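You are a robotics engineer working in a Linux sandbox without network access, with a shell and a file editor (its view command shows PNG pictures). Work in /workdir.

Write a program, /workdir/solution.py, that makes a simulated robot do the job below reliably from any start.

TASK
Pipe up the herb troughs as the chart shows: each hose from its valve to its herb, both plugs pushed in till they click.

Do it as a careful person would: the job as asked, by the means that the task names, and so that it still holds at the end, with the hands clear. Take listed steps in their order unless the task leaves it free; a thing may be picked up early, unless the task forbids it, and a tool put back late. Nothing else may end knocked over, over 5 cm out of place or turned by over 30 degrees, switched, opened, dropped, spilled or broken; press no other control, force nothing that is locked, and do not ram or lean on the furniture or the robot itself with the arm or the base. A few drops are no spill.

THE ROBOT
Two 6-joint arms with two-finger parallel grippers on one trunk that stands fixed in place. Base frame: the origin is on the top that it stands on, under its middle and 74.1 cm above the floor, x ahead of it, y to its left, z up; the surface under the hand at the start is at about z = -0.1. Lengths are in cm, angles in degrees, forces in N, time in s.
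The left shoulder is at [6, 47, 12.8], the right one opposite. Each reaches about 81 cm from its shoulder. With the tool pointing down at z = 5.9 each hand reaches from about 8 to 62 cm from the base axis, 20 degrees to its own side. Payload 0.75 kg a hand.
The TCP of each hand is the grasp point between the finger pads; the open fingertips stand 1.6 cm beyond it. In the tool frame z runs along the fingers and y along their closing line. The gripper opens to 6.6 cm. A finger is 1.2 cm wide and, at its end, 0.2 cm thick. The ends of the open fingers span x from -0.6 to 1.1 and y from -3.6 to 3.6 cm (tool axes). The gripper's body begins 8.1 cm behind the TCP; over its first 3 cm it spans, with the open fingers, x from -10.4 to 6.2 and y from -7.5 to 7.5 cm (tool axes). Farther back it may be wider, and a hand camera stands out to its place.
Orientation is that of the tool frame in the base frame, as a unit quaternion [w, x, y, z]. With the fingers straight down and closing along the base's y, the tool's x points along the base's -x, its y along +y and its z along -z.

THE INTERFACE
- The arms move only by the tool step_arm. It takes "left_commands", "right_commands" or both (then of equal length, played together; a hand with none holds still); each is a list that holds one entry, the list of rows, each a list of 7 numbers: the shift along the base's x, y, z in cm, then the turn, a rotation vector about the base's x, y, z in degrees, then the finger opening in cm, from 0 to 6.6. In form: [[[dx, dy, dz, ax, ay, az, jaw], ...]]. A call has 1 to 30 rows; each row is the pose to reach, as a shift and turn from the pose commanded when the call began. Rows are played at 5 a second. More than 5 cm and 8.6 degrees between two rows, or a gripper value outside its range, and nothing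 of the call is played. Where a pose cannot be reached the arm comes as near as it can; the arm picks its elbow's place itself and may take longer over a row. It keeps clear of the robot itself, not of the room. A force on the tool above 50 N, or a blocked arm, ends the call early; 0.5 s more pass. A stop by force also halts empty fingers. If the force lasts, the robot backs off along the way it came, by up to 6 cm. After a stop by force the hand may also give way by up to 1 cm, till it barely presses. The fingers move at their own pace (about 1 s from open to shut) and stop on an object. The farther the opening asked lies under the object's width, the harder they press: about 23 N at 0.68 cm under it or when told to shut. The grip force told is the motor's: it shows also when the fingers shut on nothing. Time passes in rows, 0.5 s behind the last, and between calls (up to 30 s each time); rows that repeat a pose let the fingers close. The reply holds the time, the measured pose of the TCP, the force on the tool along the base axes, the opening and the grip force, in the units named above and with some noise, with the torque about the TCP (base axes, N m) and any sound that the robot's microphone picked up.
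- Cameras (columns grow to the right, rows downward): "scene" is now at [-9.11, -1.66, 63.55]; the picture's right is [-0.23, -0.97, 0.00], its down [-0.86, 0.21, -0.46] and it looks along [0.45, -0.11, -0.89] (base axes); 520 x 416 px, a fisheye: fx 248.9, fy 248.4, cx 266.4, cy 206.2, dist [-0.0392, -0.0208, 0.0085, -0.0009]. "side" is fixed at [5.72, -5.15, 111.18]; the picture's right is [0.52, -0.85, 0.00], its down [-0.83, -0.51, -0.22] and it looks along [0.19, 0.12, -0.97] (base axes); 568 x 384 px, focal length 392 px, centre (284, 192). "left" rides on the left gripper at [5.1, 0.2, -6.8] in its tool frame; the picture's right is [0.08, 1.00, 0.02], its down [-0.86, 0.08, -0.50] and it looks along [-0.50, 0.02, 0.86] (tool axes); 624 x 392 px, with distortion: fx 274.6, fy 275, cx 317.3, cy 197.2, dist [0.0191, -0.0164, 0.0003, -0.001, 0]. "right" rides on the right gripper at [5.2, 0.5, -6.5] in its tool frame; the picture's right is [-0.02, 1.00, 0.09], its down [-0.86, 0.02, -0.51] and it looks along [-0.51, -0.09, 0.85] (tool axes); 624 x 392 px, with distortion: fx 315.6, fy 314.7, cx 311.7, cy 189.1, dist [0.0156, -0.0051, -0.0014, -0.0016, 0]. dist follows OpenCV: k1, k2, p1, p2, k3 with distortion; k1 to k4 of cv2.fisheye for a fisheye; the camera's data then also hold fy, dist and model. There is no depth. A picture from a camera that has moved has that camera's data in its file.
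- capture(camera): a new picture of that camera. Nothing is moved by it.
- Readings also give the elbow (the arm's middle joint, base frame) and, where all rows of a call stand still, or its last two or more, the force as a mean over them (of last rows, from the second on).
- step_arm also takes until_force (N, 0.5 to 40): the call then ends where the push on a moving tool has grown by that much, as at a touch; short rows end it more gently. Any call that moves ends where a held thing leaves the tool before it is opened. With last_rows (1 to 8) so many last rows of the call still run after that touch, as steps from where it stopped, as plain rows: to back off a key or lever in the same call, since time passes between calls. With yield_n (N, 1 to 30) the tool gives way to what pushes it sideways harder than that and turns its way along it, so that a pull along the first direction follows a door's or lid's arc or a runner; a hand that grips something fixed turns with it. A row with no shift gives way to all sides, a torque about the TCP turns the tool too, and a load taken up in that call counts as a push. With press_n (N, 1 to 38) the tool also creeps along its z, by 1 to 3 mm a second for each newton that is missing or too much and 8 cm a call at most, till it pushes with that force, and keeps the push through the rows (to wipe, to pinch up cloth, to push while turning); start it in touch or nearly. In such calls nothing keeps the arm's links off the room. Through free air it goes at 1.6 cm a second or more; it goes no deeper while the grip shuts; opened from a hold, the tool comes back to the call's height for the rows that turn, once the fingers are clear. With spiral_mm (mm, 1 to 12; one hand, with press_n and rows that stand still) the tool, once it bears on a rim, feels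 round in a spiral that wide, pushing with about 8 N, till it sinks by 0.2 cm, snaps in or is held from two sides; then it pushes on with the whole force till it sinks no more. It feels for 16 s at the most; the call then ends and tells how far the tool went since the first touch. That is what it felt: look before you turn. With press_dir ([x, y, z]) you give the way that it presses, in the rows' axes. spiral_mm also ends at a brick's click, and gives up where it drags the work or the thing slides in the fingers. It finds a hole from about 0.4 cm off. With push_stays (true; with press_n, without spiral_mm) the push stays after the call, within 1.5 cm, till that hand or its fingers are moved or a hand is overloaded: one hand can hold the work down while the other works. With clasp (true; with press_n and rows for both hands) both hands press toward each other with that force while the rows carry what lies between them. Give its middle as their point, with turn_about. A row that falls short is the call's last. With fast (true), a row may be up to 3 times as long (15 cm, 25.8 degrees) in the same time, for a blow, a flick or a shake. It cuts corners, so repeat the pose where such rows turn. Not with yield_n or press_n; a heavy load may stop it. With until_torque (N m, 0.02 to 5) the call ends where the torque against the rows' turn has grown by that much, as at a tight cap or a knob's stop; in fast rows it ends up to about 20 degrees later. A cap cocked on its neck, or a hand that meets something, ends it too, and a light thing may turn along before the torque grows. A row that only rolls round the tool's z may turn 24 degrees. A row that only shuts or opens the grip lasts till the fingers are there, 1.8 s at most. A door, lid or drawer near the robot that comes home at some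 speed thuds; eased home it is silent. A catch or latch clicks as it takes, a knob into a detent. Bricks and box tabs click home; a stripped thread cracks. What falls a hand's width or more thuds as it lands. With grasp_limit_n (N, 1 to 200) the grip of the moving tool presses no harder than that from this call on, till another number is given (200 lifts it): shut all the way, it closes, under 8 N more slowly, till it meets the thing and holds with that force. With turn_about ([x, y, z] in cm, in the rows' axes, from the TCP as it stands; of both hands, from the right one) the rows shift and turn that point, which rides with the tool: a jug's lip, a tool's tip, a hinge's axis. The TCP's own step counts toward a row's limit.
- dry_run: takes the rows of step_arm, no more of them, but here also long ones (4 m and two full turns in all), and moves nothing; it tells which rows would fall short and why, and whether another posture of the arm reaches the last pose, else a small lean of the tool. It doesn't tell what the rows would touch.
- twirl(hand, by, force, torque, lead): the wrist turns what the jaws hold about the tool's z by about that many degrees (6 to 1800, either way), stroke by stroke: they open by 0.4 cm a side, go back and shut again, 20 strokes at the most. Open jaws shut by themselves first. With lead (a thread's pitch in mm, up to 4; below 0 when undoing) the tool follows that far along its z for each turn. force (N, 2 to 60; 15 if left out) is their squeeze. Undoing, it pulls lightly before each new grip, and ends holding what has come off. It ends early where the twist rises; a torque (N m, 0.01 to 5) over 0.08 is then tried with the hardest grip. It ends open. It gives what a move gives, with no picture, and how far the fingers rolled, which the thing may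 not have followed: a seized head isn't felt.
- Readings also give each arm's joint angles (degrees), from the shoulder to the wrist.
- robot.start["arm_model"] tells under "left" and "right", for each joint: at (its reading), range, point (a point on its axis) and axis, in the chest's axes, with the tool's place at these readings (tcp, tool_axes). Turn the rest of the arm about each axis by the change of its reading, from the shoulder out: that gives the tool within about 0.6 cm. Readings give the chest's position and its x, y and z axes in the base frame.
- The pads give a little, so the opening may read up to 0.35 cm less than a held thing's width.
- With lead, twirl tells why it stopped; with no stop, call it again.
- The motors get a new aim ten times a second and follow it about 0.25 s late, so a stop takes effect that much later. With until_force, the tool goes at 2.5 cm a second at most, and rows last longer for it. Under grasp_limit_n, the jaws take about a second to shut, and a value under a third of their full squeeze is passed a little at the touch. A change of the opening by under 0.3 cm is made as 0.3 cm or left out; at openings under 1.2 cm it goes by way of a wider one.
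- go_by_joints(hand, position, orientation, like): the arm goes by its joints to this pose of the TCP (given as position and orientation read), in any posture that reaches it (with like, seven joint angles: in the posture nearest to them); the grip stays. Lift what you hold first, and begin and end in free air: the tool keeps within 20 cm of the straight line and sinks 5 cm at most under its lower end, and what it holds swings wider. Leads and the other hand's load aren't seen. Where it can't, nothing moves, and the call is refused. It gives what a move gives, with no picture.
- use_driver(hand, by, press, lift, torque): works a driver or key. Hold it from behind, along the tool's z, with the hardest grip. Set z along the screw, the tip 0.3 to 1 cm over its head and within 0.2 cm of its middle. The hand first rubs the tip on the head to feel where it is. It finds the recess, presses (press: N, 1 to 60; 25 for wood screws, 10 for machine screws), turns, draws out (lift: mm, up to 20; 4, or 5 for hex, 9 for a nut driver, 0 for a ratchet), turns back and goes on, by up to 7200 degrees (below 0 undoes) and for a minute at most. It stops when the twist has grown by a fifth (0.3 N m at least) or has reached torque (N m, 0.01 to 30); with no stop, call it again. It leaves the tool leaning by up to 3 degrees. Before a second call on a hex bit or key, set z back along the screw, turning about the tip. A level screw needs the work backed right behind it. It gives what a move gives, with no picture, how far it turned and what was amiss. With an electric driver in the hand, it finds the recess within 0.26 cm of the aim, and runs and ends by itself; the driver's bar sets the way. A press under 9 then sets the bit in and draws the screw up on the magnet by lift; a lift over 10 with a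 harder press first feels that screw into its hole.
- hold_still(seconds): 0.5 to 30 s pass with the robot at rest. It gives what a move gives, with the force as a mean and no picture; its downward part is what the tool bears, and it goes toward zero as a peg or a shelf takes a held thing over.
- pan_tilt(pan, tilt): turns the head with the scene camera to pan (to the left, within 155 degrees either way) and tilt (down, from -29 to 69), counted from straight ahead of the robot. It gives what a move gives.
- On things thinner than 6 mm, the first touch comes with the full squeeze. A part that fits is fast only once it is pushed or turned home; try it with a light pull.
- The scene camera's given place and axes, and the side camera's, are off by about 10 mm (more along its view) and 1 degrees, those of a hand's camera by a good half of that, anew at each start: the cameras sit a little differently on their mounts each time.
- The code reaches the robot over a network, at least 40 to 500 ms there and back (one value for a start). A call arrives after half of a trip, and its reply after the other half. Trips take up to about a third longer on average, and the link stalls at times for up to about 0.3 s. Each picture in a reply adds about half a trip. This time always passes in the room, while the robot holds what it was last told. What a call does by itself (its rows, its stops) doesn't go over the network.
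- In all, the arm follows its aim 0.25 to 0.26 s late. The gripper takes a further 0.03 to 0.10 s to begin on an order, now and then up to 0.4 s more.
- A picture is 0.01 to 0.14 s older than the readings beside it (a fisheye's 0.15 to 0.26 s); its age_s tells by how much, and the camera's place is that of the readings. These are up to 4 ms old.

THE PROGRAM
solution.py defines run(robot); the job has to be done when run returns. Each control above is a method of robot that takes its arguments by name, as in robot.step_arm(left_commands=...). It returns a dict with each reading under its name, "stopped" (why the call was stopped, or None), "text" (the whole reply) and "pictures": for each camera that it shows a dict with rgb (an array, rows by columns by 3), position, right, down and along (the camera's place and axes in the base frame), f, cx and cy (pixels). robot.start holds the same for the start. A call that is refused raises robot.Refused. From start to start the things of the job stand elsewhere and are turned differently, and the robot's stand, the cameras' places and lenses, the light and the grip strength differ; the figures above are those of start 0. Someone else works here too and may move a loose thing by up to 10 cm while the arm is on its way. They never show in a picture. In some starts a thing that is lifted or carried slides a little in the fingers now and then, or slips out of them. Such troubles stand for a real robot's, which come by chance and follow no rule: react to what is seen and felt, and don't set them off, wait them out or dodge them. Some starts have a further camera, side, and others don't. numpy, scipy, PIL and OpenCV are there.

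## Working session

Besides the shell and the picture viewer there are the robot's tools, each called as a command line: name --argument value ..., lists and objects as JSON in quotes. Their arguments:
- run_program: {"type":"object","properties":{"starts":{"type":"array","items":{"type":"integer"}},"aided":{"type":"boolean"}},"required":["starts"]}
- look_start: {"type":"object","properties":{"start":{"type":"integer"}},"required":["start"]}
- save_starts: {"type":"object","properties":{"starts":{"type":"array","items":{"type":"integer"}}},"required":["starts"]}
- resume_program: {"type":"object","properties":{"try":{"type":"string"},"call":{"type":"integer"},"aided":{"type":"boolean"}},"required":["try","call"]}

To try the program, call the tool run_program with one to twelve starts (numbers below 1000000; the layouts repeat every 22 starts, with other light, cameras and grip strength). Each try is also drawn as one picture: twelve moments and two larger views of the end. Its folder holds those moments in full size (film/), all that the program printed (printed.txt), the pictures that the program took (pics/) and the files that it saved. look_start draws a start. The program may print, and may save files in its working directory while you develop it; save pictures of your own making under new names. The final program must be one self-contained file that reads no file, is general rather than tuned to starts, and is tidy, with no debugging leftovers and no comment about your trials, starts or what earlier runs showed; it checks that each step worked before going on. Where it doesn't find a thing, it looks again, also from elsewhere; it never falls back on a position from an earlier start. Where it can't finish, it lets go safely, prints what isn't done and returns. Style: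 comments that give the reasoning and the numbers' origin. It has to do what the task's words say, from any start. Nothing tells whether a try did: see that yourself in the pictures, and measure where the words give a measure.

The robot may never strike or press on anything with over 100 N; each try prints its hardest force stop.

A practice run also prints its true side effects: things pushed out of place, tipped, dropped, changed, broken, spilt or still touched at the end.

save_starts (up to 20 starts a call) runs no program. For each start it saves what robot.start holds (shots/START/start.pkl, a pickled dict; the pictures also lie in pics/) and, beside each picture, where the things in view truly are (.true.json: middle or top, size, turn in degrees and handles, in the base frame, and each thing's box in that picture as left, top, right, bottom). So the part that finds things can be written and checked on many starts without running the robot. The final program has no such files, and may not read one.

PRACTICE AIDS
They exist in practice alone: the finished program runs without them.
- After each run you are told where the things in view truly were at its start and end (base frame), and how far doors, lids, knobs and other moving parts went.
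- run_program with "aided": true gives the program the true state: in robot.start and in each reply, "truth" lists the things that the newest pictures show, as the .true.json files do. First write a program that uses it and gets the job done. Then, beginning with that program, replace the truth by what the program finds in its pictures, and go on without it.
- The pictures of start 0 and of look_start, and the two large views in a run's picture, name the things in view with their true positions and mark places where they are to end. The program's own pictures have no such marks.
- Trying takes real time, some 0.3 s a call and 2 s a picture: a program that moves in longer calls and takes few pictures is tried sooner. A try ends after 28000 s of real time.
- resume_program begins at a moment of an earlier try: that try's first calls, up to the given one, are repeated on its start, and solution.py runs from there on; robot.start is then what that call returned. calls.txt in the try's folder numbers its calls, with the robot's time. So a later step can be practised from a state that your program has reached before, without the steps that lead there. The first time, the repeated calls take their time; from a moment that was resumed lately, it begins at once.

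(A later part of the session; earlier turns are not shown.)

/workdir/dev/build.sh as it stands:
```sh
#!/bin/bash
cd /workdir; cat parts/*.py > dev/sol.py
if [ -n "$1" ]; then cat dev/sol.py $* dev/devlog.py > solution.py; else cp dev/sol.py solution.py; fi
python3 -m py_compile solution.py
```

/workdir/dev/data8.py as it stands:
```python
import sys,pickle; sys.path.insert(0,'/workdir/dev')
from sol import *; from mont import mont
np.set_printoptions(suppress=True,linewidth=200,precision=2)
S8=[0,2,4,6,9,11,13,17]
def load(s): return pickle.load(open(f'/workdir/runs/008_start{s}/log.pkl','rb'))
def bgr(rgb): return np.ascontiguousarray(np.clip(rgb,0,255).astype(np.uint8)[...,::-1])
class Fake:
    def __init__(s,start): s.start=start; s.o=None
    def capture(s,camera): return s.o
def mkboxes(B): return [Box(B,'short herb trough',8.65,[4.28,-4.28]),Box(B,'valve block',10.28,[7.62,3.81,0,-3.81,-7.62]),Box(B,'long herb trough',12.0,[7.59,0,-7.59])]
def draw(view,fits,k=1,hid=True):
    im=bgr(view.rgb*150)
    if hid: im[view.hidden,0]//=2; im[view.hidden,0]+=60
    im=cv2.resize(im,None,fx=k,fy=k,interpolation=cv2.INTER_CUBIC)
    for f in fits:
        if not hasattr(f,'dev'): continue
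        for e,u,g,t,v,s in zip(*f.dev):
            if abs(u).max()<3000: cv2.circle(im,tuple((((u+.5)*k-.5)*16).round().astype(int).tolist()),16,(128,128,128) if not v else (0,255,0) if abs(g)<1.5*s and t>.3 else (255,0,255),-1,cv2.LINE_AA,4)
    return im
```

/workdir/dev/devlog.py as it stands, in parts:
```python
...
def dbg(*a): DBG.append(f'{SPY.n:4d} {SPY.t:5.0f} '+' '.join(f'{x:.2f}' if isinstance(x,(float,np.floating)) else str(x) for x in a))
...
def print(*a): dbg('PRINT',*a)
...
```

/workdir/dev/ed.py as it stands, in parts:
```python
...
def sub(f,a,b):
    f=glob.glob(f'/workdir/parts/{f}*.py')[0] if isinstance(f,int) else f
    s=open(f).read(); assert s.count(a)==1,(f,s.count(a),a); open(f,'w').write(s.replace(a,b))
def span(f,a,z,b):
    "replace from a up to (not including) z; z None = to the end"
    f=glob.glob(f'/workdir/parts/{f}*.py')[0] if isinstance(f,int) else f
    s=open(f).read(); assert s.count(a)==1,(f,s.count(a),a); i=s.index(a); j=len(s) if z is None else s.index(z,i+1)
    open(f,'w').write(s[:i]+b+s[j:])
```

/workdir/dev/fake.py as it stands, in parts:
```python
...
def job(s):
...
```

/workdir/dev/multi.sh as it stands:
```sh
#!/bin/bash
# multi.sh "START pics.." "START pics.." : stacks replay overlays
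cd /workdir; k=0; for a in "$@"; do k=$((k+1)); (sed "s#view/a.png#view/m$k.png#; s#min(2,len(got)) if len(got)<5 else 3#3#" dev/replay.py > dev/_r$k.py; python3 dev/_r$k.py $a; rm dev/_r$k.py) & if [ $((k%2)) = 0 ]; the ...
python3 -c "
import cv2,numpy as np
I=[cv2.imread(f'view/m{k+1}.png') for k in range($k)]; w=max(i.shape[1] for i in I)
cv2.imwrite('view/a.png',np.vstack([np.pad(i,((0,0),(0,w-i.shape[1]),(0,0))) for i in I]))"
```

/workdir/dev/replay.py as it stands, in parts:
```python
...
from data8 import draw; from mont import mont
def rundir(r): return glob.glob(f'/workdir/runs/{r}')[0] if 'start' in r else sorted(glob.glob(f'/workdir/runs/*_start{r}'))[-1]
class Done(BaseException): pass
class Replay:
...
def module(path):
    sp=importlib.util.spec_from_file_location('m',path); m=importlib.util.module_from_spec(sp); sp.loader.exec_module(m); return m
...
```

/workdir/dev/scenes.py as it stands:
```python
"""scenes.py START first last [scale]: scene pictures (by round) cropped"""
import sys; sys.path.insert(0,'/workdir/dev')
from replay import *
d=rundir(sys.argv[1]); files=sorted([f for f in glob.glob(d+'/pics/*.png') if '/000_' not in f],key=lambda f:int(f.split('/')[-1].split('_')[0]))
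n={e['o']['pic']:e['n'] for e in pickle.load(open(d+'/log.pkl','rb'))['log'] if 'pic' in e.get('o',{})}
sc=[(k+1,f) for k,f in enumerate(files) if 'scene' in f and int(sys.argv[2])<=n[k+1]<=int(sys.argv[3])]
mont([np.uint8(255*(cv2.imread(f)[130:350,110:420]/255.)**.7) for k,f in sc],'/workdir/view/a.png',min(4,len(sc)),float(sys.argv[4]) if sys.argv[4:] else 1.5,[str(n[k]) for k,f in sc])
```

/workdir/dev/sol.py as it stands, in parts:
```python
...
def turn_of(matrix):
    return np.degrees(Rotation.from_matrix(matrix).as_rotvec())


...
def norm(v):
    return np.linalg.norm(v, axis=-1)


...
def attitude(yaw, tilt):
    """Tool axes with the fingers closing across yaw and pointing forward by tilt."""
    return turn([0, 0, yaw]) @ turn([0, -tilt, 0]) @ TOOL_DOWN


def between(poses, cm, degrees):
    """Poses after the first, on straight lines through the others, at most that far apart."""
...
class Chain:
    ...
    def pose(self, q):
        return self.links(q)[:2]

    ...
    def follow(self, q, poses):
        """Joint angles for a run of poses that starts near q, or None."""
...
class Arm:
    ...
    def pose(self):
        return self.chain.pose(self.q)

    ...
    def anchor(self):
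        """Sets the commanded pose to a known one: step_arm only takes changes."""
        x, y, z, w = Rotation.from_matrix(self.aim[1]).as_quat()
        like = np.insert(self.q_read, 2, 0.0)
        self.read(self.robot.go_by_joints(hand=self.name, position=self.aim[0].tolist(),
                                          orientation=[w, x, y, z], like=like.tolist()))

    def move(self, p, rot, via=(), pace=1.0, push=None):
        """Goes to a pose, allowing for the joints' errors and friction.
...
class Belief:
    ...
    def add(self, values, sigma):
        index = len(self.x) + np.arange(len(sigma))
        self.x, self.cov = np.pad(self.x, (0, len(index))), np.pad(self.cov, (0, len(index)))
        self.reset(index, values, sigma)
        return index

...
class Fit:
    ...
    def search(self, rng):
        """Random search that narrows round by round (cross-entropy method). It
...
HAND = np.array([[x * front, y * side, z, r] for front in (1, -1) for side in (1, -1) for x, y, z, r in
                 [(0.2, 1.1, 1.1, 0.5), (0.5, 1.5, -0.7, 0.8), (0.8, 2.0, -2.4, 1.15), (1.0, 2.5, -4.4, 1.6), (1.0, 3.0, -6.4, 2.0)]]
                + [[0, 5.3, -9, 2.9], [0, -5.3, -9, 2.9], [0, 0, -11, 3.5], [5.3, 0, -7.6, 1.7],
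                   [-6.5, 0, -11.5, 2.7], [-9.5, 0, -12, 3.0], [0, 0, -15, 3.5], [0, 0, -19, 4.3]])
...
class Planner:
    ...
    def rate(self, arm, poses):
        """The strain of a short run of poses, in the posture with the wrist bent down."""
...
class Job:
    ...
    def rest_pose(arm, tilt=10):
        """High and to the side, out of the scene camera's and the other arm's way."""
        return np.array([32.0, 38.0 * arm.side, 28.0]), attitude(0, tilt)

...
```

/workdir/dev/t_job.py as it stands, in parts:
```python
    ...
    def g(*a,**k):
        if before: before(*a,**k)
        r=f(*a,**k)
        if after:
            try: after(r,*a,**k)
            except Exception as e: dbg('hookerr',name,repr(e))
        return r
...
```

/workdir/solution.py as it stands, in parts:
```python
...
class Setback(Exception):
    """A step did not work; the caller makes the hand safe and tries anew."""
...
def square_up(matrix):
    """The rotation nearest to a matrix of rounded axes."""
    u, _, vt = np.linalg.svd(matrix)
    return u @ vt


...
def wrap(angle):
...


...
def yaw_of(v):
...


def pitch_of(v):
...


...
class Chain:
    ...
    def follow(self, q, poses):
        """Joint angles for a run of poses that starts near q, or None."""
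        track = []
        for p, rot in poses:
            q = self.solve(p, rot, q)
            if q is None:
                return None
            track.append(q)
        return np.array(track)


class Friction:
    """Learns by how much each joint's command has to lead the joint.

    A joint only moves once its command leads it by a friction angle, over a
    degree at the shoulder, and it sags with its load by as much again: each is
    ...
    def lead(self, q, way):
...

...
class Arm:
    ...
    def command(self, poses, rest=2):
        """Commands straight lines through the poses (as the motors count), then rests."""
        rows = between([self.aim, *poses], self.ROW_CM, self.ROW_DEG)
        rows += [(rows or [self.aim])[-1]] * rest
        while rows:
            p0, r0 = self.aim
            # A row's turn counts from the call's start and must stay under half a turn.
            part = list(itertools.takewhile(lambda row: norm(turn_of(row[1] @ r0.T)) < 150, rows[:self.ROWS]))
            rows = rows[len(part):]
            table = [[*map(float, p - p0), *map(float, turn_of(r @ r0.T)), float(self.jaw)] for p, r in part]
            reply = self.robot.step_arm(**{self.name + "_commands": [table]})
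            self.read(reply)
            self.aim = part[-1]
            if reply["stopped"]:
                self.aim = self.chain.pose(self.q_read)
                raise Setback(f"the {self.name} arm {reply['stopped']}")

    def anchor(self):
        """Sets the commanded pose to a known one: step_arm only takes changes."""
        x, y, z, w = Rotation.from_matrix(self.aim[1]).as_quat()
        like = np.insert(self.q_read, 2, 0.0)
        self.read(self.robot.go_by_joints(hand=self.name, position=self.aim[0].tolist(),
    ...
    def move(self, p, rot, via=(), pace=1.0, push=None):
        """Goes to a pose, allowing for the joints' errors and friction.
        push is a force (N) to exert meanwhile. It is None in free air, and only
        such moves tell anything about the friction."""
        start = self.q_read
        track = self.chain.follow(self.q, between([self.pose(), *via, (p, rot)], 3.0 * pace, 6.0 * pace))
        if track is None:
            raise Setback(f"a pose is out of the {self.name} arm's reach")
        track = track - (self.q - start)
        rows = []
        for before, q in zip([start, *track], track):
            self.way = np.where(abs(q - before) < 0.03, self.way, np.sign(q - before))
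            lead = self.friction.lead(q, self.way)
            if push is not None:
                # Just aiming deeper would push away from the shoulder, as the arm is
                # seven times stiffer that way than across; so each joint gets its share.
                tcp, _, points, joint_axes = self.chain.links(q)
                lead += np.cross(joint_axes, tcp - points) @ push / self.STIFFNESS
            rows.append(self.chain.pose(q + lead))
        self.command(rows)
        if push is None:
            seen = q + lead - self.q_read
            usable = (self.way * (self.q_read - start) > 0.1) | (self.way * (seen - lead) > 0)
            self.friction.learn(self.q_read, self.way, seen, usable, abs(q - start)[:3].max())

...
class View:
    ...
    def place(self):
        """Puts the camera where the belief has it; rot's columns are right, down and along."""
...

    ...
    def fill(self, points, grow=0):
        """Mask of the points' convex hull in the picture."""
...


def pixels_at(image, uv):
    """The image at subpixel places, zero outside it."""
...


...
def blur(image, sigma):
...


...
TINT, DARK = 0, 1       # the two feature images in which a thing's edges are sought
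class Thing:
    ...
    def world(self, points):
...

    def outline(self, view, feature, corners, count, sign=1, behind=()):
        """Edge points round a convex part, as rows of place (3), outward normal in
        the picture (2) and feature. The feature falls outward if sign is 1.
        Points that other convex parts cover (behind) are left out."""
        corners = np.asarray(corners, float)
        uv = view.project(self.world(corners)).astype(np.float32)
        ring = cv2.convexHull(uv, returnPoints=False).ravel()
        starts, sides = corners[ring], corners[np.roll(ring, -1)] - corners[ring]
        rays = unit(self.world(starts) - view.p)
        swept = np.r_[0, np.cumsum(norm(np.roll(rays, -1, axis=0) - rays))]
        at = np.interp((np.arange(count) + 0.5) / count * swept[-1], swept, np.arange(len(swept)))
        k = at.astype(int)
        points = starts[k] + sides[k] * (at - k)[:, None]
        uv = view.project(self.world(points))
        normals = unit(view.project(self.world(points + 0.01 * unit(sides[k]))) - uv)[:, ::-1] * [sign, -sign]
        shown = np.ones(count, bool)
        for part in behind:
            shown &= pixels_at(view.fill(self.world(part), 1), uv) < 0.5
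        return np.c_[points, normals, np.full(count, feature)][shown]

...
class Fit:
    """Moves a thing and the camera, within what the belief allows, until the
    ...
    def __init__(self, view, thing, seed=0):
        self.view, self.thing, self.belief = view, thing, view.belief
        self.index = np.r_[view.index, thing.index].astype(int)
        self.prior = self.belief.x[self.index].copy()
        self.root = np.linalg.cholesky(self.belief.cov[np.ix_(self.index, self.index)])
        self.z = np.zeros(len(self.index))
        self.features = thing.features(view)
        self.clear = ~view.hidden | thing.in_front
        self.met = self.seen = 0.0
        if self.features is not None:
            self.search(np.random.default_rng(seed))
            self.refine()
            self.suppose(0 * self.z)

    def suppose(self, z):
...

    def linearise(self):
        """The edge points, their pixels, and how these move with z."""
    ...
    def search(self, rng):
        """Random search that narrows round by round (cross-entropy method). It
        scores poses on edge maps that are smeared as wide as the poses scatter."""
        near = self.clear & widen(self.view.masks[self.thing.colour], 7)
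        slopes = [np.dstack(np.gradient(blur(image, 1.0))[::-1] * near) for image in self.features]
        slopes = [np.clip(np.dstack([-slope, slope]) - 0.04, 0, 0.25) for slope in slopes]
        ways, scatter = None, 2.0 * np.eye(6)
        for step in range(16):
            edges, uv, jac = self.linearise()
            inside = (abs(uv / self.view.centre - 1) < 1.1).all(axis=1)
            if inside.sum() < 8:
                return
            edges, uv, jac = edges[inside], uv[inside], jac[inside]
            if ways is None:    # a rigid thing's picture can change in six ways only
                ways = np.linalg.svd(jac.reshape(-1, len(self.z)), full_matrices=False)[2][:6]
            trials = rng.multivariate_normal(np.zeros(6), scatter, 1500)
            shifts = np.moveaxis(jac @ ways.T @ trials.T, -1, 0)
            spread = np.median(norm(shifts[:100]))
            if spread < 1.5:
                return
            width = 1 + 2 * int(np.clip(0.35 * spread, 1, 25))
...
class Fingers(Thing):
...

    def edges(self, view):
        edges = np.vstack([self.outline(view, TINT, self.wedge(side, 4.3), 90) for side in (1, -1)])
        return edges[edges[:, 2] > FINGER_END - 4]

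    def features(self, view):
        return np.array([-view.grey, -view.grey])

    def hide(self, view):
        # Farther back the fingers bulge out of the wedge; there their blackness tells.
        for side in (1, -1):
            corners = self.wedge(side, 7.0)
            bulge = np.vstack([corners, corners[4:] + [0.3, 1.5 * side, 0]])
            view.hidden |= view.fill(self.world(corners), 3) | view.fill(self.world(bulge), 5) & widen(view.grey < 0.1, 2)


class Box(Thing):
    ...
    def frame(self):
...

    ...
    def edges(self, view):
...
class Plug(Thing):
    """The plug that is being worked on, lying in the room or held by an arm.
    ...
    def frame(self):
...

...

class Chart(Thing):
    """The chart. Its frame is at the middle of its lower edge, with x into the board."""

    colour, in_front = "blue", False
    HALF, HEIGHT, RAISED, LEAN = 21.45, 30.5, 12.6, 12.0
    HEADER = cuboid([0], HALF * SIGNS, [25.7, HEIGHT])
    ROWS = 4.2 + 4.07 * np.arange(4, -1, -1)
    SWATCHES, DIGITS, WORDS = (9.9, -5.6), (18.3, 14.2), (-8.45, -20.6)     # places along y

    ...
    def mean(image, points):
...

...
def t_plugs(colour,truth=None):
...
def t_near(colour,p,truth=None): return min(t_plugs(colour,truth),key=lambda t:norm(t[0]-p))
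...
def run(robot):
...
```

View /workdir/view/a.png

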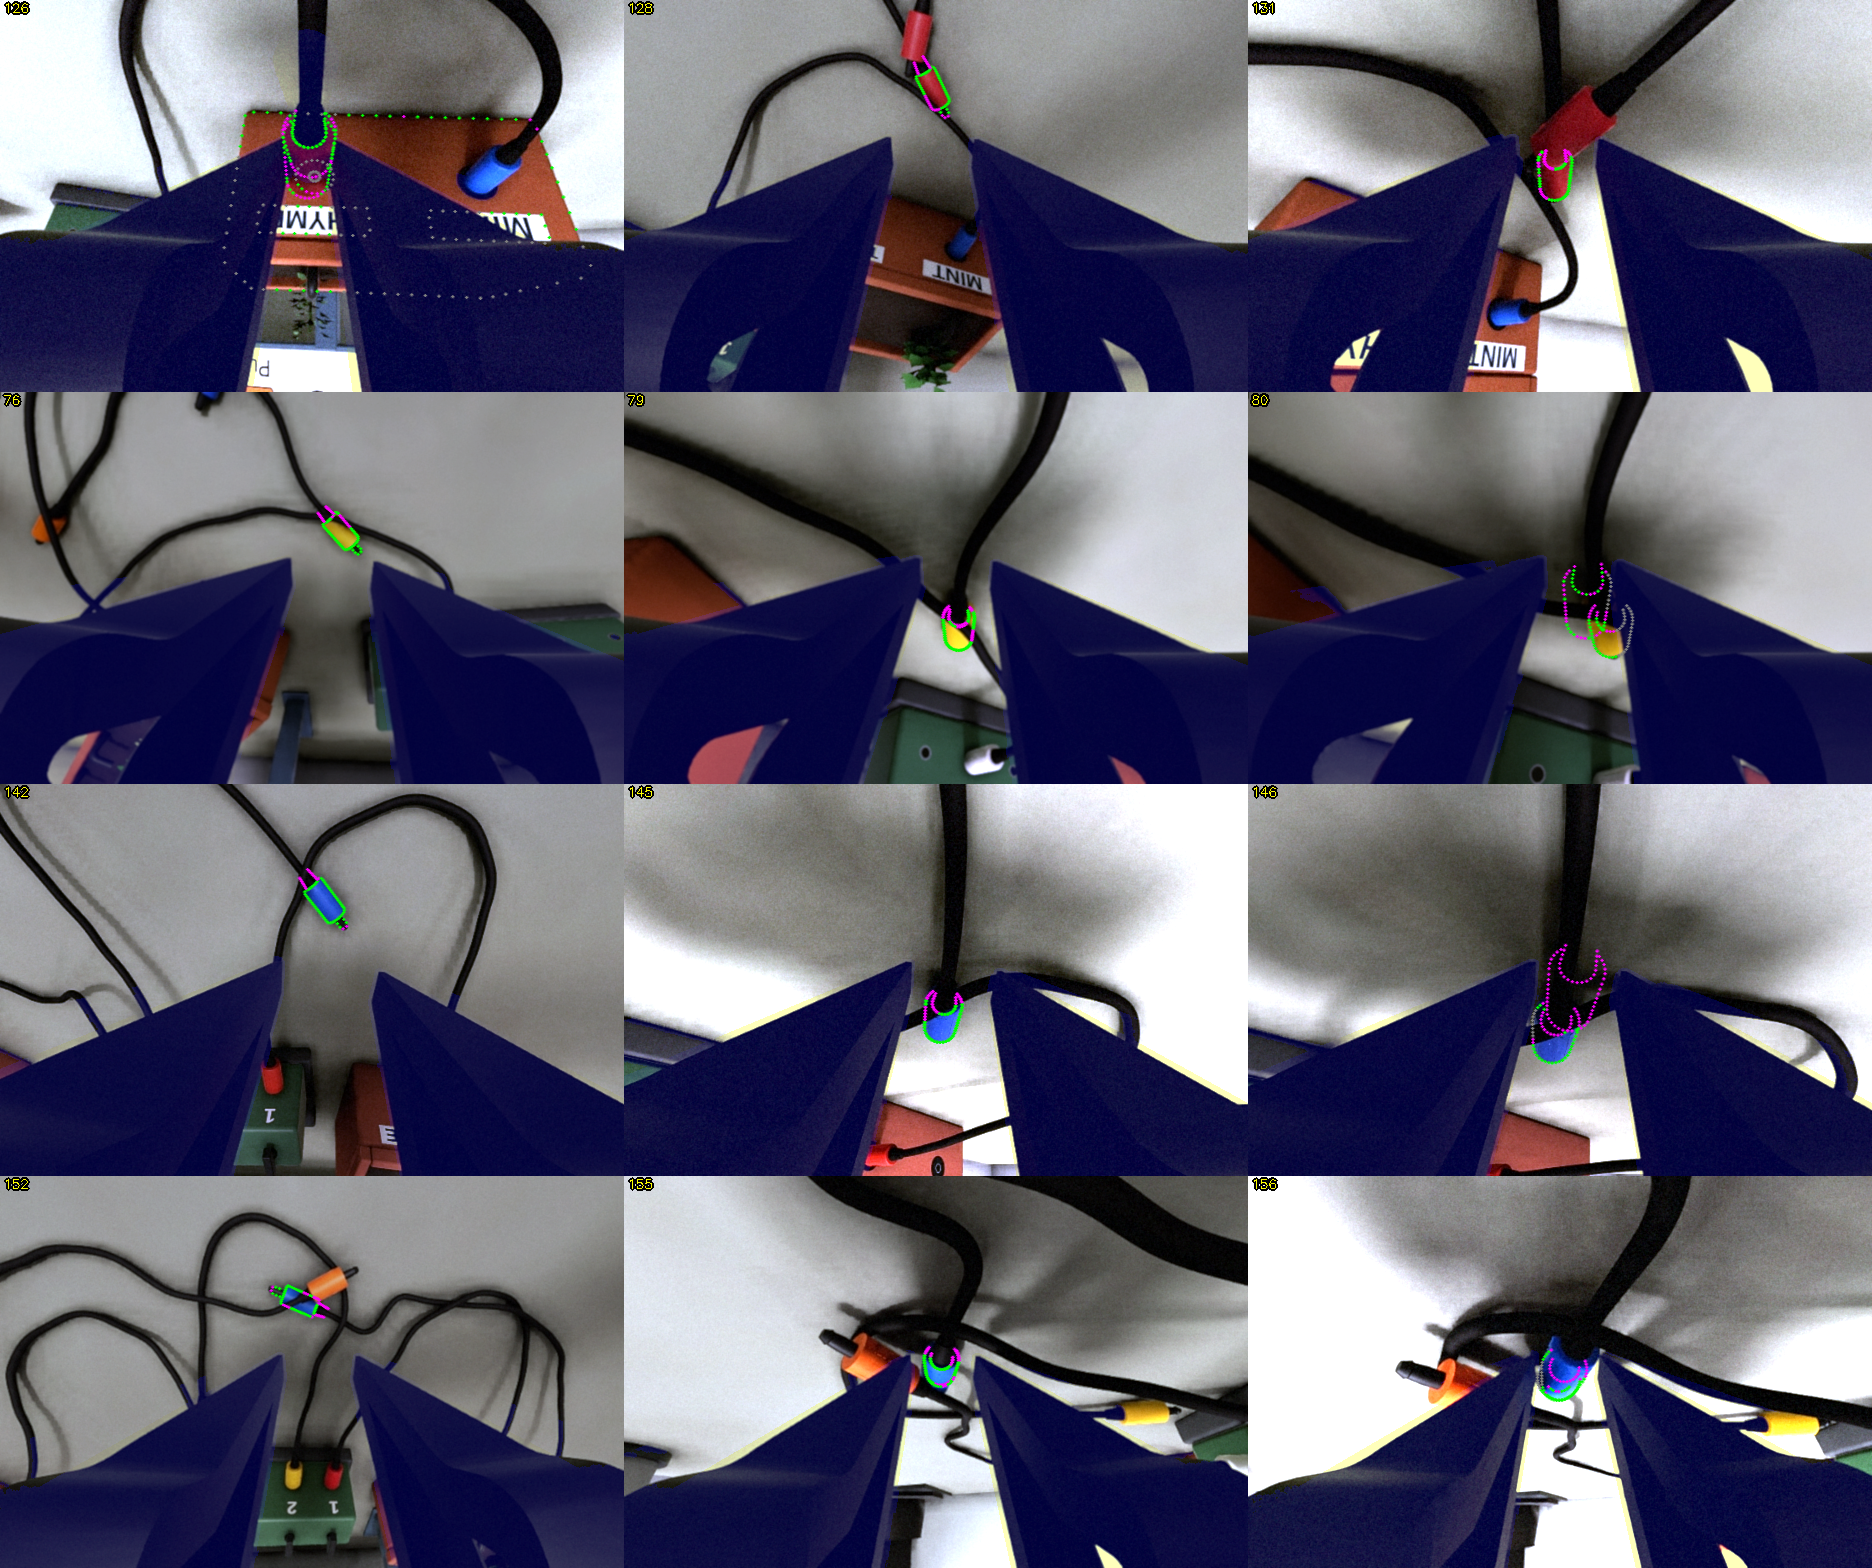

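```bash
cd /workdir
cat > dev/t_dry.py <<'E'
def test(robot):
    j=Job(robot); arm=j.arms[1]
    for a in j.arms: a.move(*j.rest_pose(a)); a.anchor()
    p0,r0=arm.aim; R=[]
    for tilt,yaws in ((0,(0,90)),(20,(0,-50)),(35,(-60,-30,0,30,60,100)),(49,(0,))):
        for yaw in yaws:
            for y in range(-54,13,6):
                rot=attitude(yaw,tilt); P=[np.array([x,y,1.2]) for x in np.arange(44,3,-1.5)]
                rows=[[*map(float,p-p0),*map(float,turn_of(rot@r0.T)),2.4] for p in P]
                try: o=robot.r.dry_run(right_commands=[rows]); o={k:v for k,v in o.items() if k!='pictures'}
                except robot.Refused as e: o=str(e)
                R.append((tilt,yaw,y,o))
    _pk.dump(R,open('dry.pkl','wb'))
E
dev/build.sh dev/t_dry.py
```

```text
(no output)
```

run_program --starts '[22]' --aided true

```text
start 22: the program ran to its end; ended at 25 s after 136 calls; force stops 0; side effects: none; picture: runs/024_start22/film.png
truly, at the start (base frame, cm): drip hose with red plugs middle [32.0, 39.9, 0.2]; red hose plug middle [41.0, 48.2, 0.6], turned -73.0 degrees; red hose plug middle [44.1, 41.5, 0.6], turned -50.0 degrees; drip hose with blue plugs middle [12.9, 17.9, 0.2]; blue hose plug middle [25.2, 15.7, 0.6], turned -122.0 degrees; blue hose plug middle [19.5, 6.4, 0.6], turned -144.0 degrees; drip hose with yellow plugs middle [24.1, -12.9, 0.2]; yellow hose plug middle [34.0, -5.9, 0.6], turned -76.0 degrees; yellow hose plug middle [36.7, -13.4, 0.6], turned -77.0 degrees; drip hose with white plugs middle [18.5, -4.2, 0.2]; white hose plug middle [31.3, -4.2, 0.7], turned -101.0 degrees; white hose plug middle [28.4, -6.3, 0.6], turned -75.0 degrees; drip hose with orange plugs middle [18.0, -26.6, 0.2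]; orange hose plug middle [32.4, -25.1, 0.6], turned -123.0 degrees; orange hose plug middle [23.2, -39.8, 0.6], turned -120.0 degrees; short herb trough middle [42.9, 21.0, 6.1], turned -151.0 degrees
truly, at the end (base frame, cm): drip hose with red plugs middle [32.0, 39.9, 0.2]; red hose plug middle [41.0, 48.2, 0.6], turned -73.0 degrees; red hose plug middle [44.1, 41.5, 0.6], turned -50.0 degrees; drip hose with blue plugs middle [12.9, 17.9, 0.2]; blue hose plug middle [25.2, 15.7, 0.6], turned -122.0 degrees; blue hose plug middle [19.5, 6.4, 0.6], turned -144.0 degrees; drip hose with yellow plugs middle [24.1, -12.9, 0.2]; yellow hose plug middle [34.0, -5.9, 0.6], turned -76.0 degrees; yellow hose plug middle [36.7, -13.4, 0.6], turned -77.0 degrees; drip hose with white plugs middle [18.5, -4.2, 0.2]; white hose plug middle [31.3, -4.2, 0.7], turned -101.0 degrees; white hose plug middle [28.4, -6.3, 0.6], turned -75.0 degrees; drip hose with orange plugs middle [18.0, -26.6, 0.2]; orange hose plug middle [32.4, -25.1, 0.6], turned -123.0 degrees; orange hose plug middle [23.2, -39.8, 0.6], turned -120.0 degrees; long herb trough middle [47.0, -28.3, 6.4], turned -61.0 degrees
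```

```bash
cd /workdir && python3 - <<'E'
import pickle
R=pickle.load(open('runs/024_start22/dry.pkl','rb'))
print(str(R[2])[:900]); print(str(R[75])[:1200])
E
```

```text
(0, 0, -42, {'stopped': None, 'text': "right hand would fall short: row 16, 17, 18, 19, 20, 21, 22, 23, 24, 25, 26, 27, 28 (row 16: the arm would meet the robot's body; short by 0.5 cm and 0.0 degrees; no clear posture reaches the last pose from here)", 'right hand would fall short': "row 16, 17, 18, 19, 20, 21, 22, 23, 24, 25, 26, 27, 28 (row 16: the arm would meet the robot's body; short by 0.5 cm and 0.0 degrees; no clear posture reaches the last pose from here)", 'truth': [{'name': 'drip hose with red plugs', 'centre': [32.0, 39.9, 0.2], 'corners': [[42.6, 40.2, 0.6], [39.0, 47.6, 0.6], [24.4, 40.1, 0.2], [28.7, 34.1, 0.2]], 'top_z': 0.6}, {'name': 'red hose plug', 'centre': [41.0, 48.2, 0.6], 'size': [1.4, 1.4, 4.5], 'yaw': -73.0, 'tilt': 90, 'foot_top_z': [-0.1, 1.3]}, {'name': 'red hose plug', 'centre': [44.1, 41.5, 0.6], 'size': [1.4, 1.4, 4.5], 'yaw': -50.0, 'tilt': 90, 'foot_to
(35, 0, -36, {'stopped': None, 'text': "right hand would fall short: row 15, 16, 17, 18, 19, 20, 21, 22, 23, 24, 25, 26, 27, 28 (row 15: the arm would meet the robot's body; short by 1.0 cm and 0.0 degrees; no clear posture reaches the last pose from here)", 'right hand would fall short': "row 15, 16, 17, 18, 19, 20, 21, 22, 23, 24, 25, 26, 27, 28 (row 15: the arm would meet the robot's body; short by 1.0 cm and 0.0 degrees; no clear posture reaches the last pose from here)", 'truth': [{'name': 'drip hose with red plugs', 'centre': [32.0, 39.9, 0.2], 'corners': [[42.6, 40.2, 0.6], [39.0, 47.6, 0.6], [24.4, 40.1, 0.2], [28.7, 34.1, 0.2]], 'top_z': 0.6}, {'name': 'red hose plug', 'centre': [41.0, 48.2, 0.6], 'size': [1.4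, 1.4, 4.5], 'yaw': -73.0, 'tilt': 90, 'foot_top_z': [-0.1, 1.3]}, {'name': 'red hose plug', 'centre': [44.1, 41.5, 0.6], 'size': [1.4, 1.4, 4.5], 'yaw': -50.0, 'tilt': 90, 'foot_top_z': [-0.1, 1.3]}, {'name': 'drip hose with blue plugs', 'centre': [12.9, 17.9, 0.2], 'corners': [[23.5, 16.8, 0.6], [10.0, 24.7, 0.2], [5.7, 19.1, 0.2], [18.3, 8.1, 0.6]], 'top_z': 0.6}, {'name': 'blue hose plug', 'centre': [25.2, 15.7, 0.6], 'size': [1.4, 1.4, 4.5], 'yaw': -122.0, 'tilt'
```

```bash
cd /workdir/dev && cat > o_dry.py <<'E'
from fake import *
import re
R=pickle.load(open('/workdir/runs/024_start22/dry.pkl','rb')); J=job(22); arm=J.arms[1]; J.planner.boxes=[]
X=np.arange(44,3,-1.5); last=None; why=set()
for tilt,yaw,y,o in R:
    if (tilt,yaw)!=last: print(f'\n{tilt:3d} {yaw:4d}',end=''); last=tilt,yaw
    t=o.get('right hand would fall short','') if isinstance(o,dict) else o
    m=re.search(r'\(row (\d+): ([^;]*)',t); k=int(m[1])-1 if m else None
    mine=[x for x in X if J.planner.rate(arm,[(np.array([x,y,1.2]),attitude(yaw,tilt))])<1e9]
    if m: why.add(m[2])
    c='' if not m else 'b' if 'body' in m[2] else m[2][6] if 'joint' in m[2] else '?'
    bad=m and mine and min(mine)<=X[k]
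    print(f" {X[k] if m else 0:2.0f}{c:1}/{min(mine) if mine else 99:2.0f}{'!' if bad else ' '}",end='')
print(why)
E
python3 o_dry.py
```

```text
  0    0 20b/99  22b/12! 22b/17! 18b/17! 10b/ 4!  0 / 4   0 / 4   0 / 8   6b/12  442/12! 44?/12! 44?/10!
  0   90 23b/99  23b/12! 22b/17! 18b/17!  0 / 4   0 / 4   0 / 4   0 /10   8b/14  442/14! 44?/14! 44?/99 
 20    0 24b/99  24b/20! 24b/23! 20b/ 4! 14b/ 4!  0 / 4   0 / 4   0 /11   8b/17  11b/17  442/17! 44?/17!
 20  -50 22b/99  24b/20! 24b/20! 20b/ 4!  0 / 4   0 / 4   0 / 4   0 /14   8b/14  442/14! 442/14! 44?/99 
 35  -60 26b/99  26b/18! 24b/10! 18b/ 8!  0 / 6   0 / 5   0 /14   8b/16  10b/16  442/16! 442/99  44?/99 
 35  -30 24b/99  26b/24! 26b/ 8! 23b/ 4!  0 / 4   0 / 4   0 / 4   4b/18  12b/20  12b/20  442/20! 442/99 
 35    0 24b/99  44?/28! 26b/ 4! 23b/ 4! 17b/ 4!  0 / 4   0 / 4   0 /14  11b/22  14b/22  14b/22  442/22!
 35   30 26b/99  26b/99  24b/26  234/ 4! 344/ 4!  0 / 4   0 / 4   0 / 4  11b/16  11b/20  12b/20  12b/20 
 35   60 23b/99  26b/99  26b/ 4! 23b/22! 18b/ 4! 184/ 4! 224/ 4!  0 / 4   8b/14  12b/16  10b/16   8b/16 
 35  100 18b/99  23b/99  23b/11! 22b/14! 18b/12!  0 / 4   0 / 4   0 / 4   0 /10  10b/12  10b/12  442/12!
 49    0 44?/99  44?/32! 29b/30  24b/ 4! 18b/ 4!  0 / 4   0 / 4   8b/16  12b/24  17b/24  18b/24  442/99 {"the arm can't take that pose from this posture", 'the arm is stretched', 'joint 2 at its end (1 is at the shoulder)', 'joint 4, 6 at its end (1 is at the shoulder)', "the arm would meet the robot's body"}
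```

```bash
cd /workdir/dev && cat > x.py <<'E'
from fake import *
import re
R=pickle.load(open('/workdir/runs/024_start22/dry.pkl','rb')); J=job(22); arm=J.arms[1]
X=np.arange(44,3,-1.5); D=[]
for tilt,yaw,y,o in R:
    m=re.search(r'\(row (\d+): ([^;]*); short by ([\d.]+)',o.get('right hand would fall short',''))
    if m and 'body' in m[2] and y<-20:
        x=X[int(m[1])-1]+min(float(m[3]),1.5); p=np.array([x,y,1.2]); r=attitude(yaw,tilt)
        tr=arm.chain.follow(arm.chain.at,between([arm.chain.pose(arm.chain.at),(p+[15,0,10],r),(p,r)],3,6))
        pts=p+HAND[:,:3]@r.T; g=norm(pts-np.clip(pts,[6,-47,-5],[6,-47,13]))-HAND[:,3]
        print(tilt,yaw,y,f'{x:.1f} r{norm(p[:2]-[6,-47]):.1f} j3 {tr[-1][2] if tr is not None else 0:.0f} gap {g.min():.1f} b{g.argmin()}',end=' | ' if len(D)%3<2 else '\n'); D.append(1)
E
python3 x.py
```

```text
0 0 -54 21.5 r17.0 j3 155 gap 10.7 b23 | 0 0 -48 22.5 r16.5 j3 156 gap 9.5 b23 | 0 0 -42 22.0 r16.8 j3 155 gap 10.1 b23
0 0 -36 19.3 r17.3 j3 154 gap 11.6 b21 | 0 0 -30 10.2 r17.5 j3 154 gap 9.5 b21 | 0 90 -54 24.1 r19.4 j3 150 gap 11.7 b20
0 90 -48 24.4 r18.4 j3 152 gap 10.2 b20 | 0 90 -42 23.0 r17.7 j3 153 gap 9.8 b20 | 0 90 -36 20.0 r17.8 j3 153 gap 11.1 b20
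20 0 -54 25.0 r20.2 j3 161 gap 11.3 b27 | 20 0 -48 25.9 r19.9 j3 163 gap 10.4 b27 | 20 0 -42 25.5 r20.1 j3 162 gap 10.9 b27
20 0 -36 21.2 r18.8 j3 161 gap 10.5 b21 | 20 0 -30 15.5 r19.5 j3 155 gap 10.4 b21 | 20 -50 -54 22.8 r18.2 j3 164 gap 9.8 b27
20 -50 -48 25.6 r19.6 j3 158 gap 10.8 b21 | 20 -50 -42 25.4 r20.0 j3 154 gap 11.0 b21 | 20 -50 -36 21.3 r18.8 j3 151 gap 10.7 b21
35 -60 -54 26.7 r21.9 j3 161 gap 11.6 b21 | 35 -60 -48 26.7 r20.7 j3 157 gap 10.7 b21 | 35 -60 -42 25.5 r20.1 j3 151 gap 11.2 b21
35 -60 -36 19.2 r17.2 j3 147 gap 11.3 b21 | 35 -30 -54 26.0 r21.2 j3 170 gap 7.0 b27 | 35 -30 -48 26.7 r20.7 j3 167 gap 8.4 b27
35 -30 -42 26.6 r21.2 j3 161 gap 10.9 b21 | 35 -30 -36 24.3 r21.4 j3 154 gap 11.4 b21 | 35 0 -54 26.0 r21.2 j3 168 gap 7.8 b27
35 0 -42 26.6 r21.2 j3 169 gap 7.2 b27 | 35 0 -36 24.0 r21.1 j3 165 gap 9.3 b27 | 35 0 -30 18.1 r20.9 j3 157 gap 10.7 b21
35 30 -54 26.7 r21.9 j3 158 gap 11.6 b20 | 35 30 -48 26.6 r20.6 j3 166 gap 9.1 b27 | 35 30 -42 26.0 r20.6 j3 170 gap 6.9 b27
35 60 -54 24.4 r19.7 j3 149 gap 11.4 b20 | 35 60 -48 27.1 r21.1 j3 154 gap 11.3 b20 | 35 60 -42 26.9 r21.5 j3 159 gap 11.2 b20
35 60 -36 23.8 r20.9 j3 166 gap 8.7 b27 | 35 60 -30 19.1 r21.5 j3 170 gap 7.1 b27 | 35 100 -54 19.8 r15.5 j3 143 gap 12.4 b25
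35 100 -48 23.7 r17.7 j3 145 gap 12.2 b20 | 35 100 -42 23.7 r18.4 j3 150 gap 10.5 b20 | 35 100 -36 23.0 r20.2 j3 154 gap 10.7 b20
35 100 -30 19.1 r21.5 j3 159 gap 11.2 b20 | 49 0 -42 30.4 r24.9 j3 171 gap 7.0 b27 | 49 0 -36 25.5 r22.4 j3 169 gap 7.9 b27
49 0 -30 19.9 r22.0 j3 158 gap 10.8 b21 | 
```

```bash
cd /workdir && python3 - <<'E'
import glob,re
for d in sorted(glob.glob('runs/02[23]_start*')):
    cur=None; out=[]
    for l in open(d+'/dbg.txt'):
        w=l.split()
        if ' PICK' in l: cur=f'{w[0]}{w[4][0]}:{float(w[-3]):.1f}/{float(w[-2]):.0f}' if float(w[-3])+float(w[-2])>0 else None
        if cur and ('work_in ->' in l or 'PRINT' in l): out.append(cur+('+' if 'True' in l else '(%s)'%w[-1])); cur=None
    print(d[5:],*out[:14])
E
```

```text
022_start24 442r:0.0/2+ 535o:2.0/4+
022_start31 235y:0.0/2+ 354o:1.5/5(fingers) 380r:1.5/4(fingers)
023_start22 234b:0.0/1(fingers) 273w:2.5/5(one) 288o:2.5/4+ 367w:1.0/3+ 420w:3.5/6+ 520b:0.0/1(False) 629b:0.0/2(False) 736b:0.0/2(False) 833b:0.0/2(False) 944b:0.0/2(False) 1055b:0.0/2(False) 1165b:0.0/2(False) 1270b:0.0/2(False) 1375b:0.0/2(False)
023_start28 148w:0.0/2+ 249o:0.0/2(first) 411b:1.5/4(fingers) 439o:0.0/2+ 486b:0.5/3+ 539y:1.5/4(moved) 557y:2.0/5(first)
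023_start31 50y:0.0/3+ 238w:1.5/4+ 619r:2.0/4(alone) 936r:1.5/4(fingers)
023_start33 191w:0.0/1+ 403b:0.0/2+ 540y:1.0/3+ 607y:1.0/4(first) 631y:0.0/1(first) 653y:3.0/6+
023_start35 204y:4.5/7(alone) 273r:1.0/4+ 380b:4.0/6(alone)
023_start39 181b:0.0/2+ 230y:0.0/2+ 332r:0.0/1(fingers) 358r:3.0/6(fingers) 382r:0.0/1(fingers) 501w:4.0/7(alone) 526y:0.0/2(first) 552r:0.5/2(first) 578y:0.0/2(first) 653r:1.5/4(first) 703y:0.0/2(first) 727o:5.0/8(first) 820o:4.5/6(first) 853y:2.5/4(first)
```

```bash
cd /workdir && cat dev/ed.py && cp -r parts dev/parts_023 && python3 - <<'E'
import sys; sys.path.insert(0,'dev'); from ed import *
sub(20,'''                raise Setback(f"the {self.name} arm {reply['stopped']}")
''','''                raise Setback(f"the {self.name} arm {reply['stopped']}")
            if any("out of reach" in key for key in reply):
                # The command now stands where the arm got to; how far beyond is not told.
                self.aim = self.chain.pose(self.q_read + self.friction.lead(self.q_read, self.way))
                raise Setback(f"the {self.name} arm fell short of a pose")
''')
sub(20,'''        if track is None:
            raise Setback(f"a pose is out''','''        if not self.chain.allows(track, 2):
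            raise Setback(f"a pose is out''')
sub(20,'''        return np.array(track)

''','''        return np.array(track)

    def allows(self, track, margin):
        """Whether there is a track, and it keeps so many degrees from the joints' ends."""
        return track is not None and ((track > self.range[:, 0] + margin) & (track < self.range[:, 1] - margin)).all()

''')
sub(30,'''    def outline(self, view, feature, corners, count, sign=1, behind=()):
        """Edge points round a convex part, as rows of place (3), outward normal in
        the picture (2) and feature. The feature falls outward if sign is 1.
        Points that other convex parts cover (behind) are left out."""''','''    def outline(self, view, feature, corners, count, sign=1, beside=(), before=()):
        """Edge points round a convex part, as rows of place (3), outward normal in
        the picture (2) and feature. The feature falls outward if sign is 1.
        Only points are kept that show beside, or before, the other parts given."""''')
sub(30,'''        for part in behind:
            shown &= pixels_at(view.fill(self.world(part), 1), uv) < 0.5
''','''        for part in beside:
            shown &= pixels_at(view.fill(self.world(part), 1), uv) < 0.5
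        for part in before:
            shown &= pixels_at(view.fill(self.world(part)), uv) > 0.5
''')
sub(30,'''        self.features = thing.features(view)
''','''        ahead = (thing.frame()[0] - view.p) @ view.rot[:, 2] > 2
        self.features = thing.features(view) if ahead else None
''')
sub(30,'''            edges, uv, jac = self.linearise()
            normals = edges[:, 3:5]
''','''            edges, uv, jac = self.linearise()
            if len(edges) < 8:
                return
            normals = edges[:, 3:5]
''')
span(40,'''    def edges(self, view):
        return np.vstack([self.outline(view, TINT, self.BARREL''','''class Chart''','''    def edges(self, view):
        return np.vstack([self.outline(view, TINT, self.BARREL, 50, beside=[self.SLEEVE, self.HOSE]),
                          self.outline(view, TINT, self.SLEEVE, 30, -1, beside=[self.HOSE], before=[self.BARREL]),
                          self.outline(view, DARK, self.SLEEVE, 24, beside=[self.HOSE, self.BARREL]),
                          self.outline(view, DARK, self.SPIGOT, 10, beside=[self.BARREL])])

    def features(self, view):
        """In the fingers' shadow the barrel is a third as bright, so contrast is judged locally."""
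        features = super().features(view)
        if features is not None:
            features[TINT] /= np.clip(blur(cv2.dilate(blur(features[TINT], 1), np.ones((15, 15))), 2), 0.4, 1)
        return features


''')
E
dev/build.sh; cat > dev/o_plugfit.py <<'E'
"""compares plug fits of the current parts with a run's own, on the same priors"""
import sys; sys.path.insert(0,'/workdir/dev')
from replay import *; import sol
d=rundir(sys.argv[1]); m=module(d+'/solution.py'); R=[]
old=m.learn
def err(P):
    at,ax=P.frame(); tp,td=m.t_near(P.colour,at); ax=m.square_up(ax)
    return [m.wrap(m.yaw_of(ax[:,0])-m.yaw_of(td)),m.pitch_of(ax[:,0])-m.pitch_of(td)]
seen=set()
def learn(view,th,met=.6,seen_=15,**k):
    if isinstance(th,m.Plug) and m.SPY.pic not in seen and m.t_plugs(th.colour):
        seen.add(m.SPY.pic); b=th.belief; x,c=b.x.copy(),b.cov.copy(); row=[m.SPY.pic,sys._getframe(1).f_code.co_name,th.colour]
        new=sol.Plug.__new__(sol.Plug); new.__dict__.update(th.__dict__)
        for M,P in ((m,th),(sol,new)):
            f=M.Fit(view,P); f.suppose(f.z); row+=[f.met,*err(P)]; b.x[:]=x; view.place()
        if row[1]=='inspect':
            b.x[th.pose[3]]+=180; row.append(sol.Fit(view,new).met); b.x[:]=x; view.place()
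        R.append(row)
    return old(view,th,met,k.get('seen',seen_))
m.learn=learn
try: m.run(Replay(d,int(sys.argv[2]) if sys.argv[2:] else 1e9))
except Done: pass
pickle.dump(R,open(f'/tmp/pf{sys.argv[1]}.pkl','wb'))
E
(python3 dev/o_plugfit.py 22 230; python3 dev/o_plugfit.py 28;  python3 dev/o_plugfit.py 35) & (python3 dev/o_plugfit.py 33; python3 dev/o_plugfit.py 39 200); wait
python3 - <<'E'
import pickle,numpy as np
for s in (22,28,33,35,39):
    R=pickle.load(open(f'/tmp/pf{s}.pkl','rb'))
    for kind in ('check_grip','follow_plug'):
        A=np.array([r[3:9] for r in R if r[1]==kind and abs(r[4])<20 and abs(r[5])<8])
        print(s,kind,len(A),'met old',np.percentile(A[:,0],[5,50]).round(2),'new',np.percentile(A[:,3],[5,50]).round(2),'pitch',A[:,2].mean().round(1),A[:,2].std().round(1),A[:,5].mean().round(1),A[:,5].std().round(1))
    print('   ',*[f"{'R' if abs(r[4])>90 else ''}{r[6]:.2f}/{r[9]:.2f}".replace('0.','') for r in R if r[1]=='inspect'])
E
```

```text
import glob
def sub(f,a,b):
    f=glob.glob(f'/workdir/parts/{f}*.py')[0] if isinstance(f,int) else f
    s=open(f).read(); assert s.count(a)==1,(f,s.count(a),a); open(f,'w').write(s.replace(a,b))
def span(f,a,z,b):
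    "replace from a up to (not including) z; z None = to the end"
    f=glob.glob(f'/workdir/parts/{f}*.py')[0] if isinstance(f,int) else f
    s=open(f).read(); assert s.count(a)==1,(f,s.count(a),a); i=s.index(a); j=len(s) if z is None else s.index(z,i+1)
    open(f,'w').write(s[:i]+b+s[j:])
EXCTraceback (most recent call last):
  File "<stdin>", line 6, in <module>
IndexError: too many indices for array: array is 1-dimensional, but 2 were indexed
```

```bash
cd /workdir && python3 - <<'E'
import pickle,numpy as np
for s in (22,28,33,35,39):
    R=pickle.load(open(f'/tmp/pf{s}.pkl','rb')); print(len(R),R[:2])
E
```

```text
0 []
194 [[19, 'inspect', 'yellow', np.float64(0.8), np.float64(1.0076631588427176), np.float64(1.2370344375768465), np.float64(0.9701492537313433), np.float64(0.8993996648385973), np.float64(1.5166540463626181), np.float64(0.6176470588235294)], [20, 'follow_plug', 'yellow', np.float64(0.859375), np.float64(0.877901474984327), np.float64(0.13400321913937302), np.float64(0.9523809523809523), np.float64(0.8735998148125077), np.float64(0.11764611511222438)]]
225 [[19, 'inspect', 'white', np.float64(1.0), np.float64(-0.9243951151472345), np.float64(0.17439960599850768), np.float64(1.0), np.float64(-0.9043707171212816), np.float64(0.12419387652658626), np.float64(0.6417910447761194)], [20, 'follow_plug', 'white', np.float64(0.9193548387096774), np.float64(-0.5480505428738809), np.float64(-0.6860843245146464), np.float64(0.9508196721311475), np.float64(-0.5176837912330825), np.float64(-0.6843623246020812)]]
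148 [[19, 'inspect', 'white', np.float64(1.0), np.float64(-0.6799238086425419), np.float64(0.7243605275382002), np.float64(1.0), np.float64(-0.6260391590458028), np.float64(0.660011546496562), np.float64(0.6212121212121212)], [20, 'follow_plug', 'white', np.float64(0.8615384615384616), np.float64(-0.9421385256649728), np.float64(-4.2198869524621365), np.float64(0.9375), np.float64(-0.8063287440440661), np.float64(-0.3181098455387832)]]
169 [[19, 'inspect', 'orange', np.float64(0.7945205479452054), np.float64(-1.5676647812938143), np.float64(2.060706708506918), np.float64(0.9705882352941176), np.float64(-1.3198242049658404), np.float64(1.5947234397015175), np.float64(0.6470588235294118)], [20, 'follow_plug', 'orange', np.float64(0.8307692307692308), np.float64(-1.301691403632958), np.float64(0.3930476362523322), np.float64(0.90625), np.float64(-1.227704835637354), np.float64(0.3820068882262609)]]
```

```bash
cd /workdir && cp runs/024_start22/dry.pkl dev/ && sed -i "s#sorted(glob.glob(f'/workdir/runs/\*_start{r}'))\[-1\]#sorted(d for d in glob.glob(f'/workdir/runs/*_start{r}') if '024_' not in d)[-1]#" dev/replay.py && python3 dev/o_plugfit.py 22 230; python3 - <<'E'
import pickle,numpy as np
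for s in (22,28,33,35,39):
    R=pickle.load(open(f'/tmp/pf{s}.pkl','rb'))
    for kind in ('check_grip','follow_plug'):
        A=np.array([r[3:9] for r in R if r[1]==kind and abs(r[4])<20 and abs(r[5])<8])
        print(s,kind,len(A),'met old',np.percentile(A[:,0],[5,50]).round(2),'new',np.percentile(A[:,3],[5,50]).round(2),'pitch',A[:,2].mean().round(1),A[:,2].std().round(1),A[:,5].mean().round(1),A[:,5].std().round(1))
    print('   ',*[f"{'R' if abs(r[4])>90 else ''}{r[6]:.2f}/{r[9]:.2f}".replace('0.','') for r in R if r[1]=='inspect'])
R=pickle.load(open(f'/tmp/pf22.pkl','rb')); print([(r[0],round(float(r[6]),2)) for r in R if abs(r[4])>90][:16])
E
```

```text
22 check_grip 93 met old [0.84 0.9 ] new [0.85 0.92] pitch -0.6 0.8 -0.6 0.8
22 follow_plug 46 met old [0.72 0.94] new [0.72 0.98] pitch -0.7 0.9 -0.6 0.8
    99/67 97/67 96/65 91/70 R78/90 86/66 93/57 96/63 95/60 74/51 96/67 R72/83
28 check_grip 107 met old [0.73 0.9 ] new [0.77 0.9 ] pitch -0.5 0.4 -0.5 0.4
28 follow_plug 48 met old [0.47 0.87] new [0.5  0.94] pitch -1.2 1.3 -1.2 1.3
    97/62 99/66 93/73 94/72 R75/78 97/62 97/66 93/69 71/62 94/72 91/65 74/43 81/58 63/46 66/41 61/52 67/46 66/54 67/54 65/44 66/50 63/48 69/49 69/54 70/53
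33 check_grip 144 met old [0.76 0.92] new [0.82 0.92] pitch -0.5 0.8 -0.5 0.7
33 follow_plug 60 met old [0.69 0.91] new [0.8  0.96] pitch -1.2 1.9 -1.2 1.9
    1.00/64 91/63 1.00/60 93/61 97/62 99/61 97/66 97/64 99/63 91/50 97/66 87/57 99/61 76/48
35 check_grip 87 met old [0.87 0.9 ] new [0.89 0.92] pitch -0.8 0.6 -0.8 0.6
35 follow_plug 44 met old [0.57 0.91] new [0.58 0.97] pitch -1.9 2.0 -1.8 2.0
    1.00/62 1.00/59 97/69 76/49 96/61 93/74 94/55 87/70 96/66 99/64
39 check_grip 88 met old [0.76 0.88] new [0.74 0.9 ] pitch -0.4 1.5 -0.3 1.5
39 follow_plug 67 met old [0.48 0.9 ] new [0.49 0.96] pitch -1.3 2.0 -1.3 2.0
    97/65 96/65 94/66 96/56 1.00/65 94/64 65/63 85/69 88/69 97/69 1.00/64 94/63 97/54 97/66
[(87, 0.78), (88, 0.72), (89, 0.78), (90, 0.74), (91, 0.73), (92, 0.72), (93, 0.7), (94, 0.72), (95, 0.81), (96, 0.77), (97, 0.79), (98, 0.71), (99, 0.73), (192, 0.72), (193, 0.73), (194, 0.74)]
```

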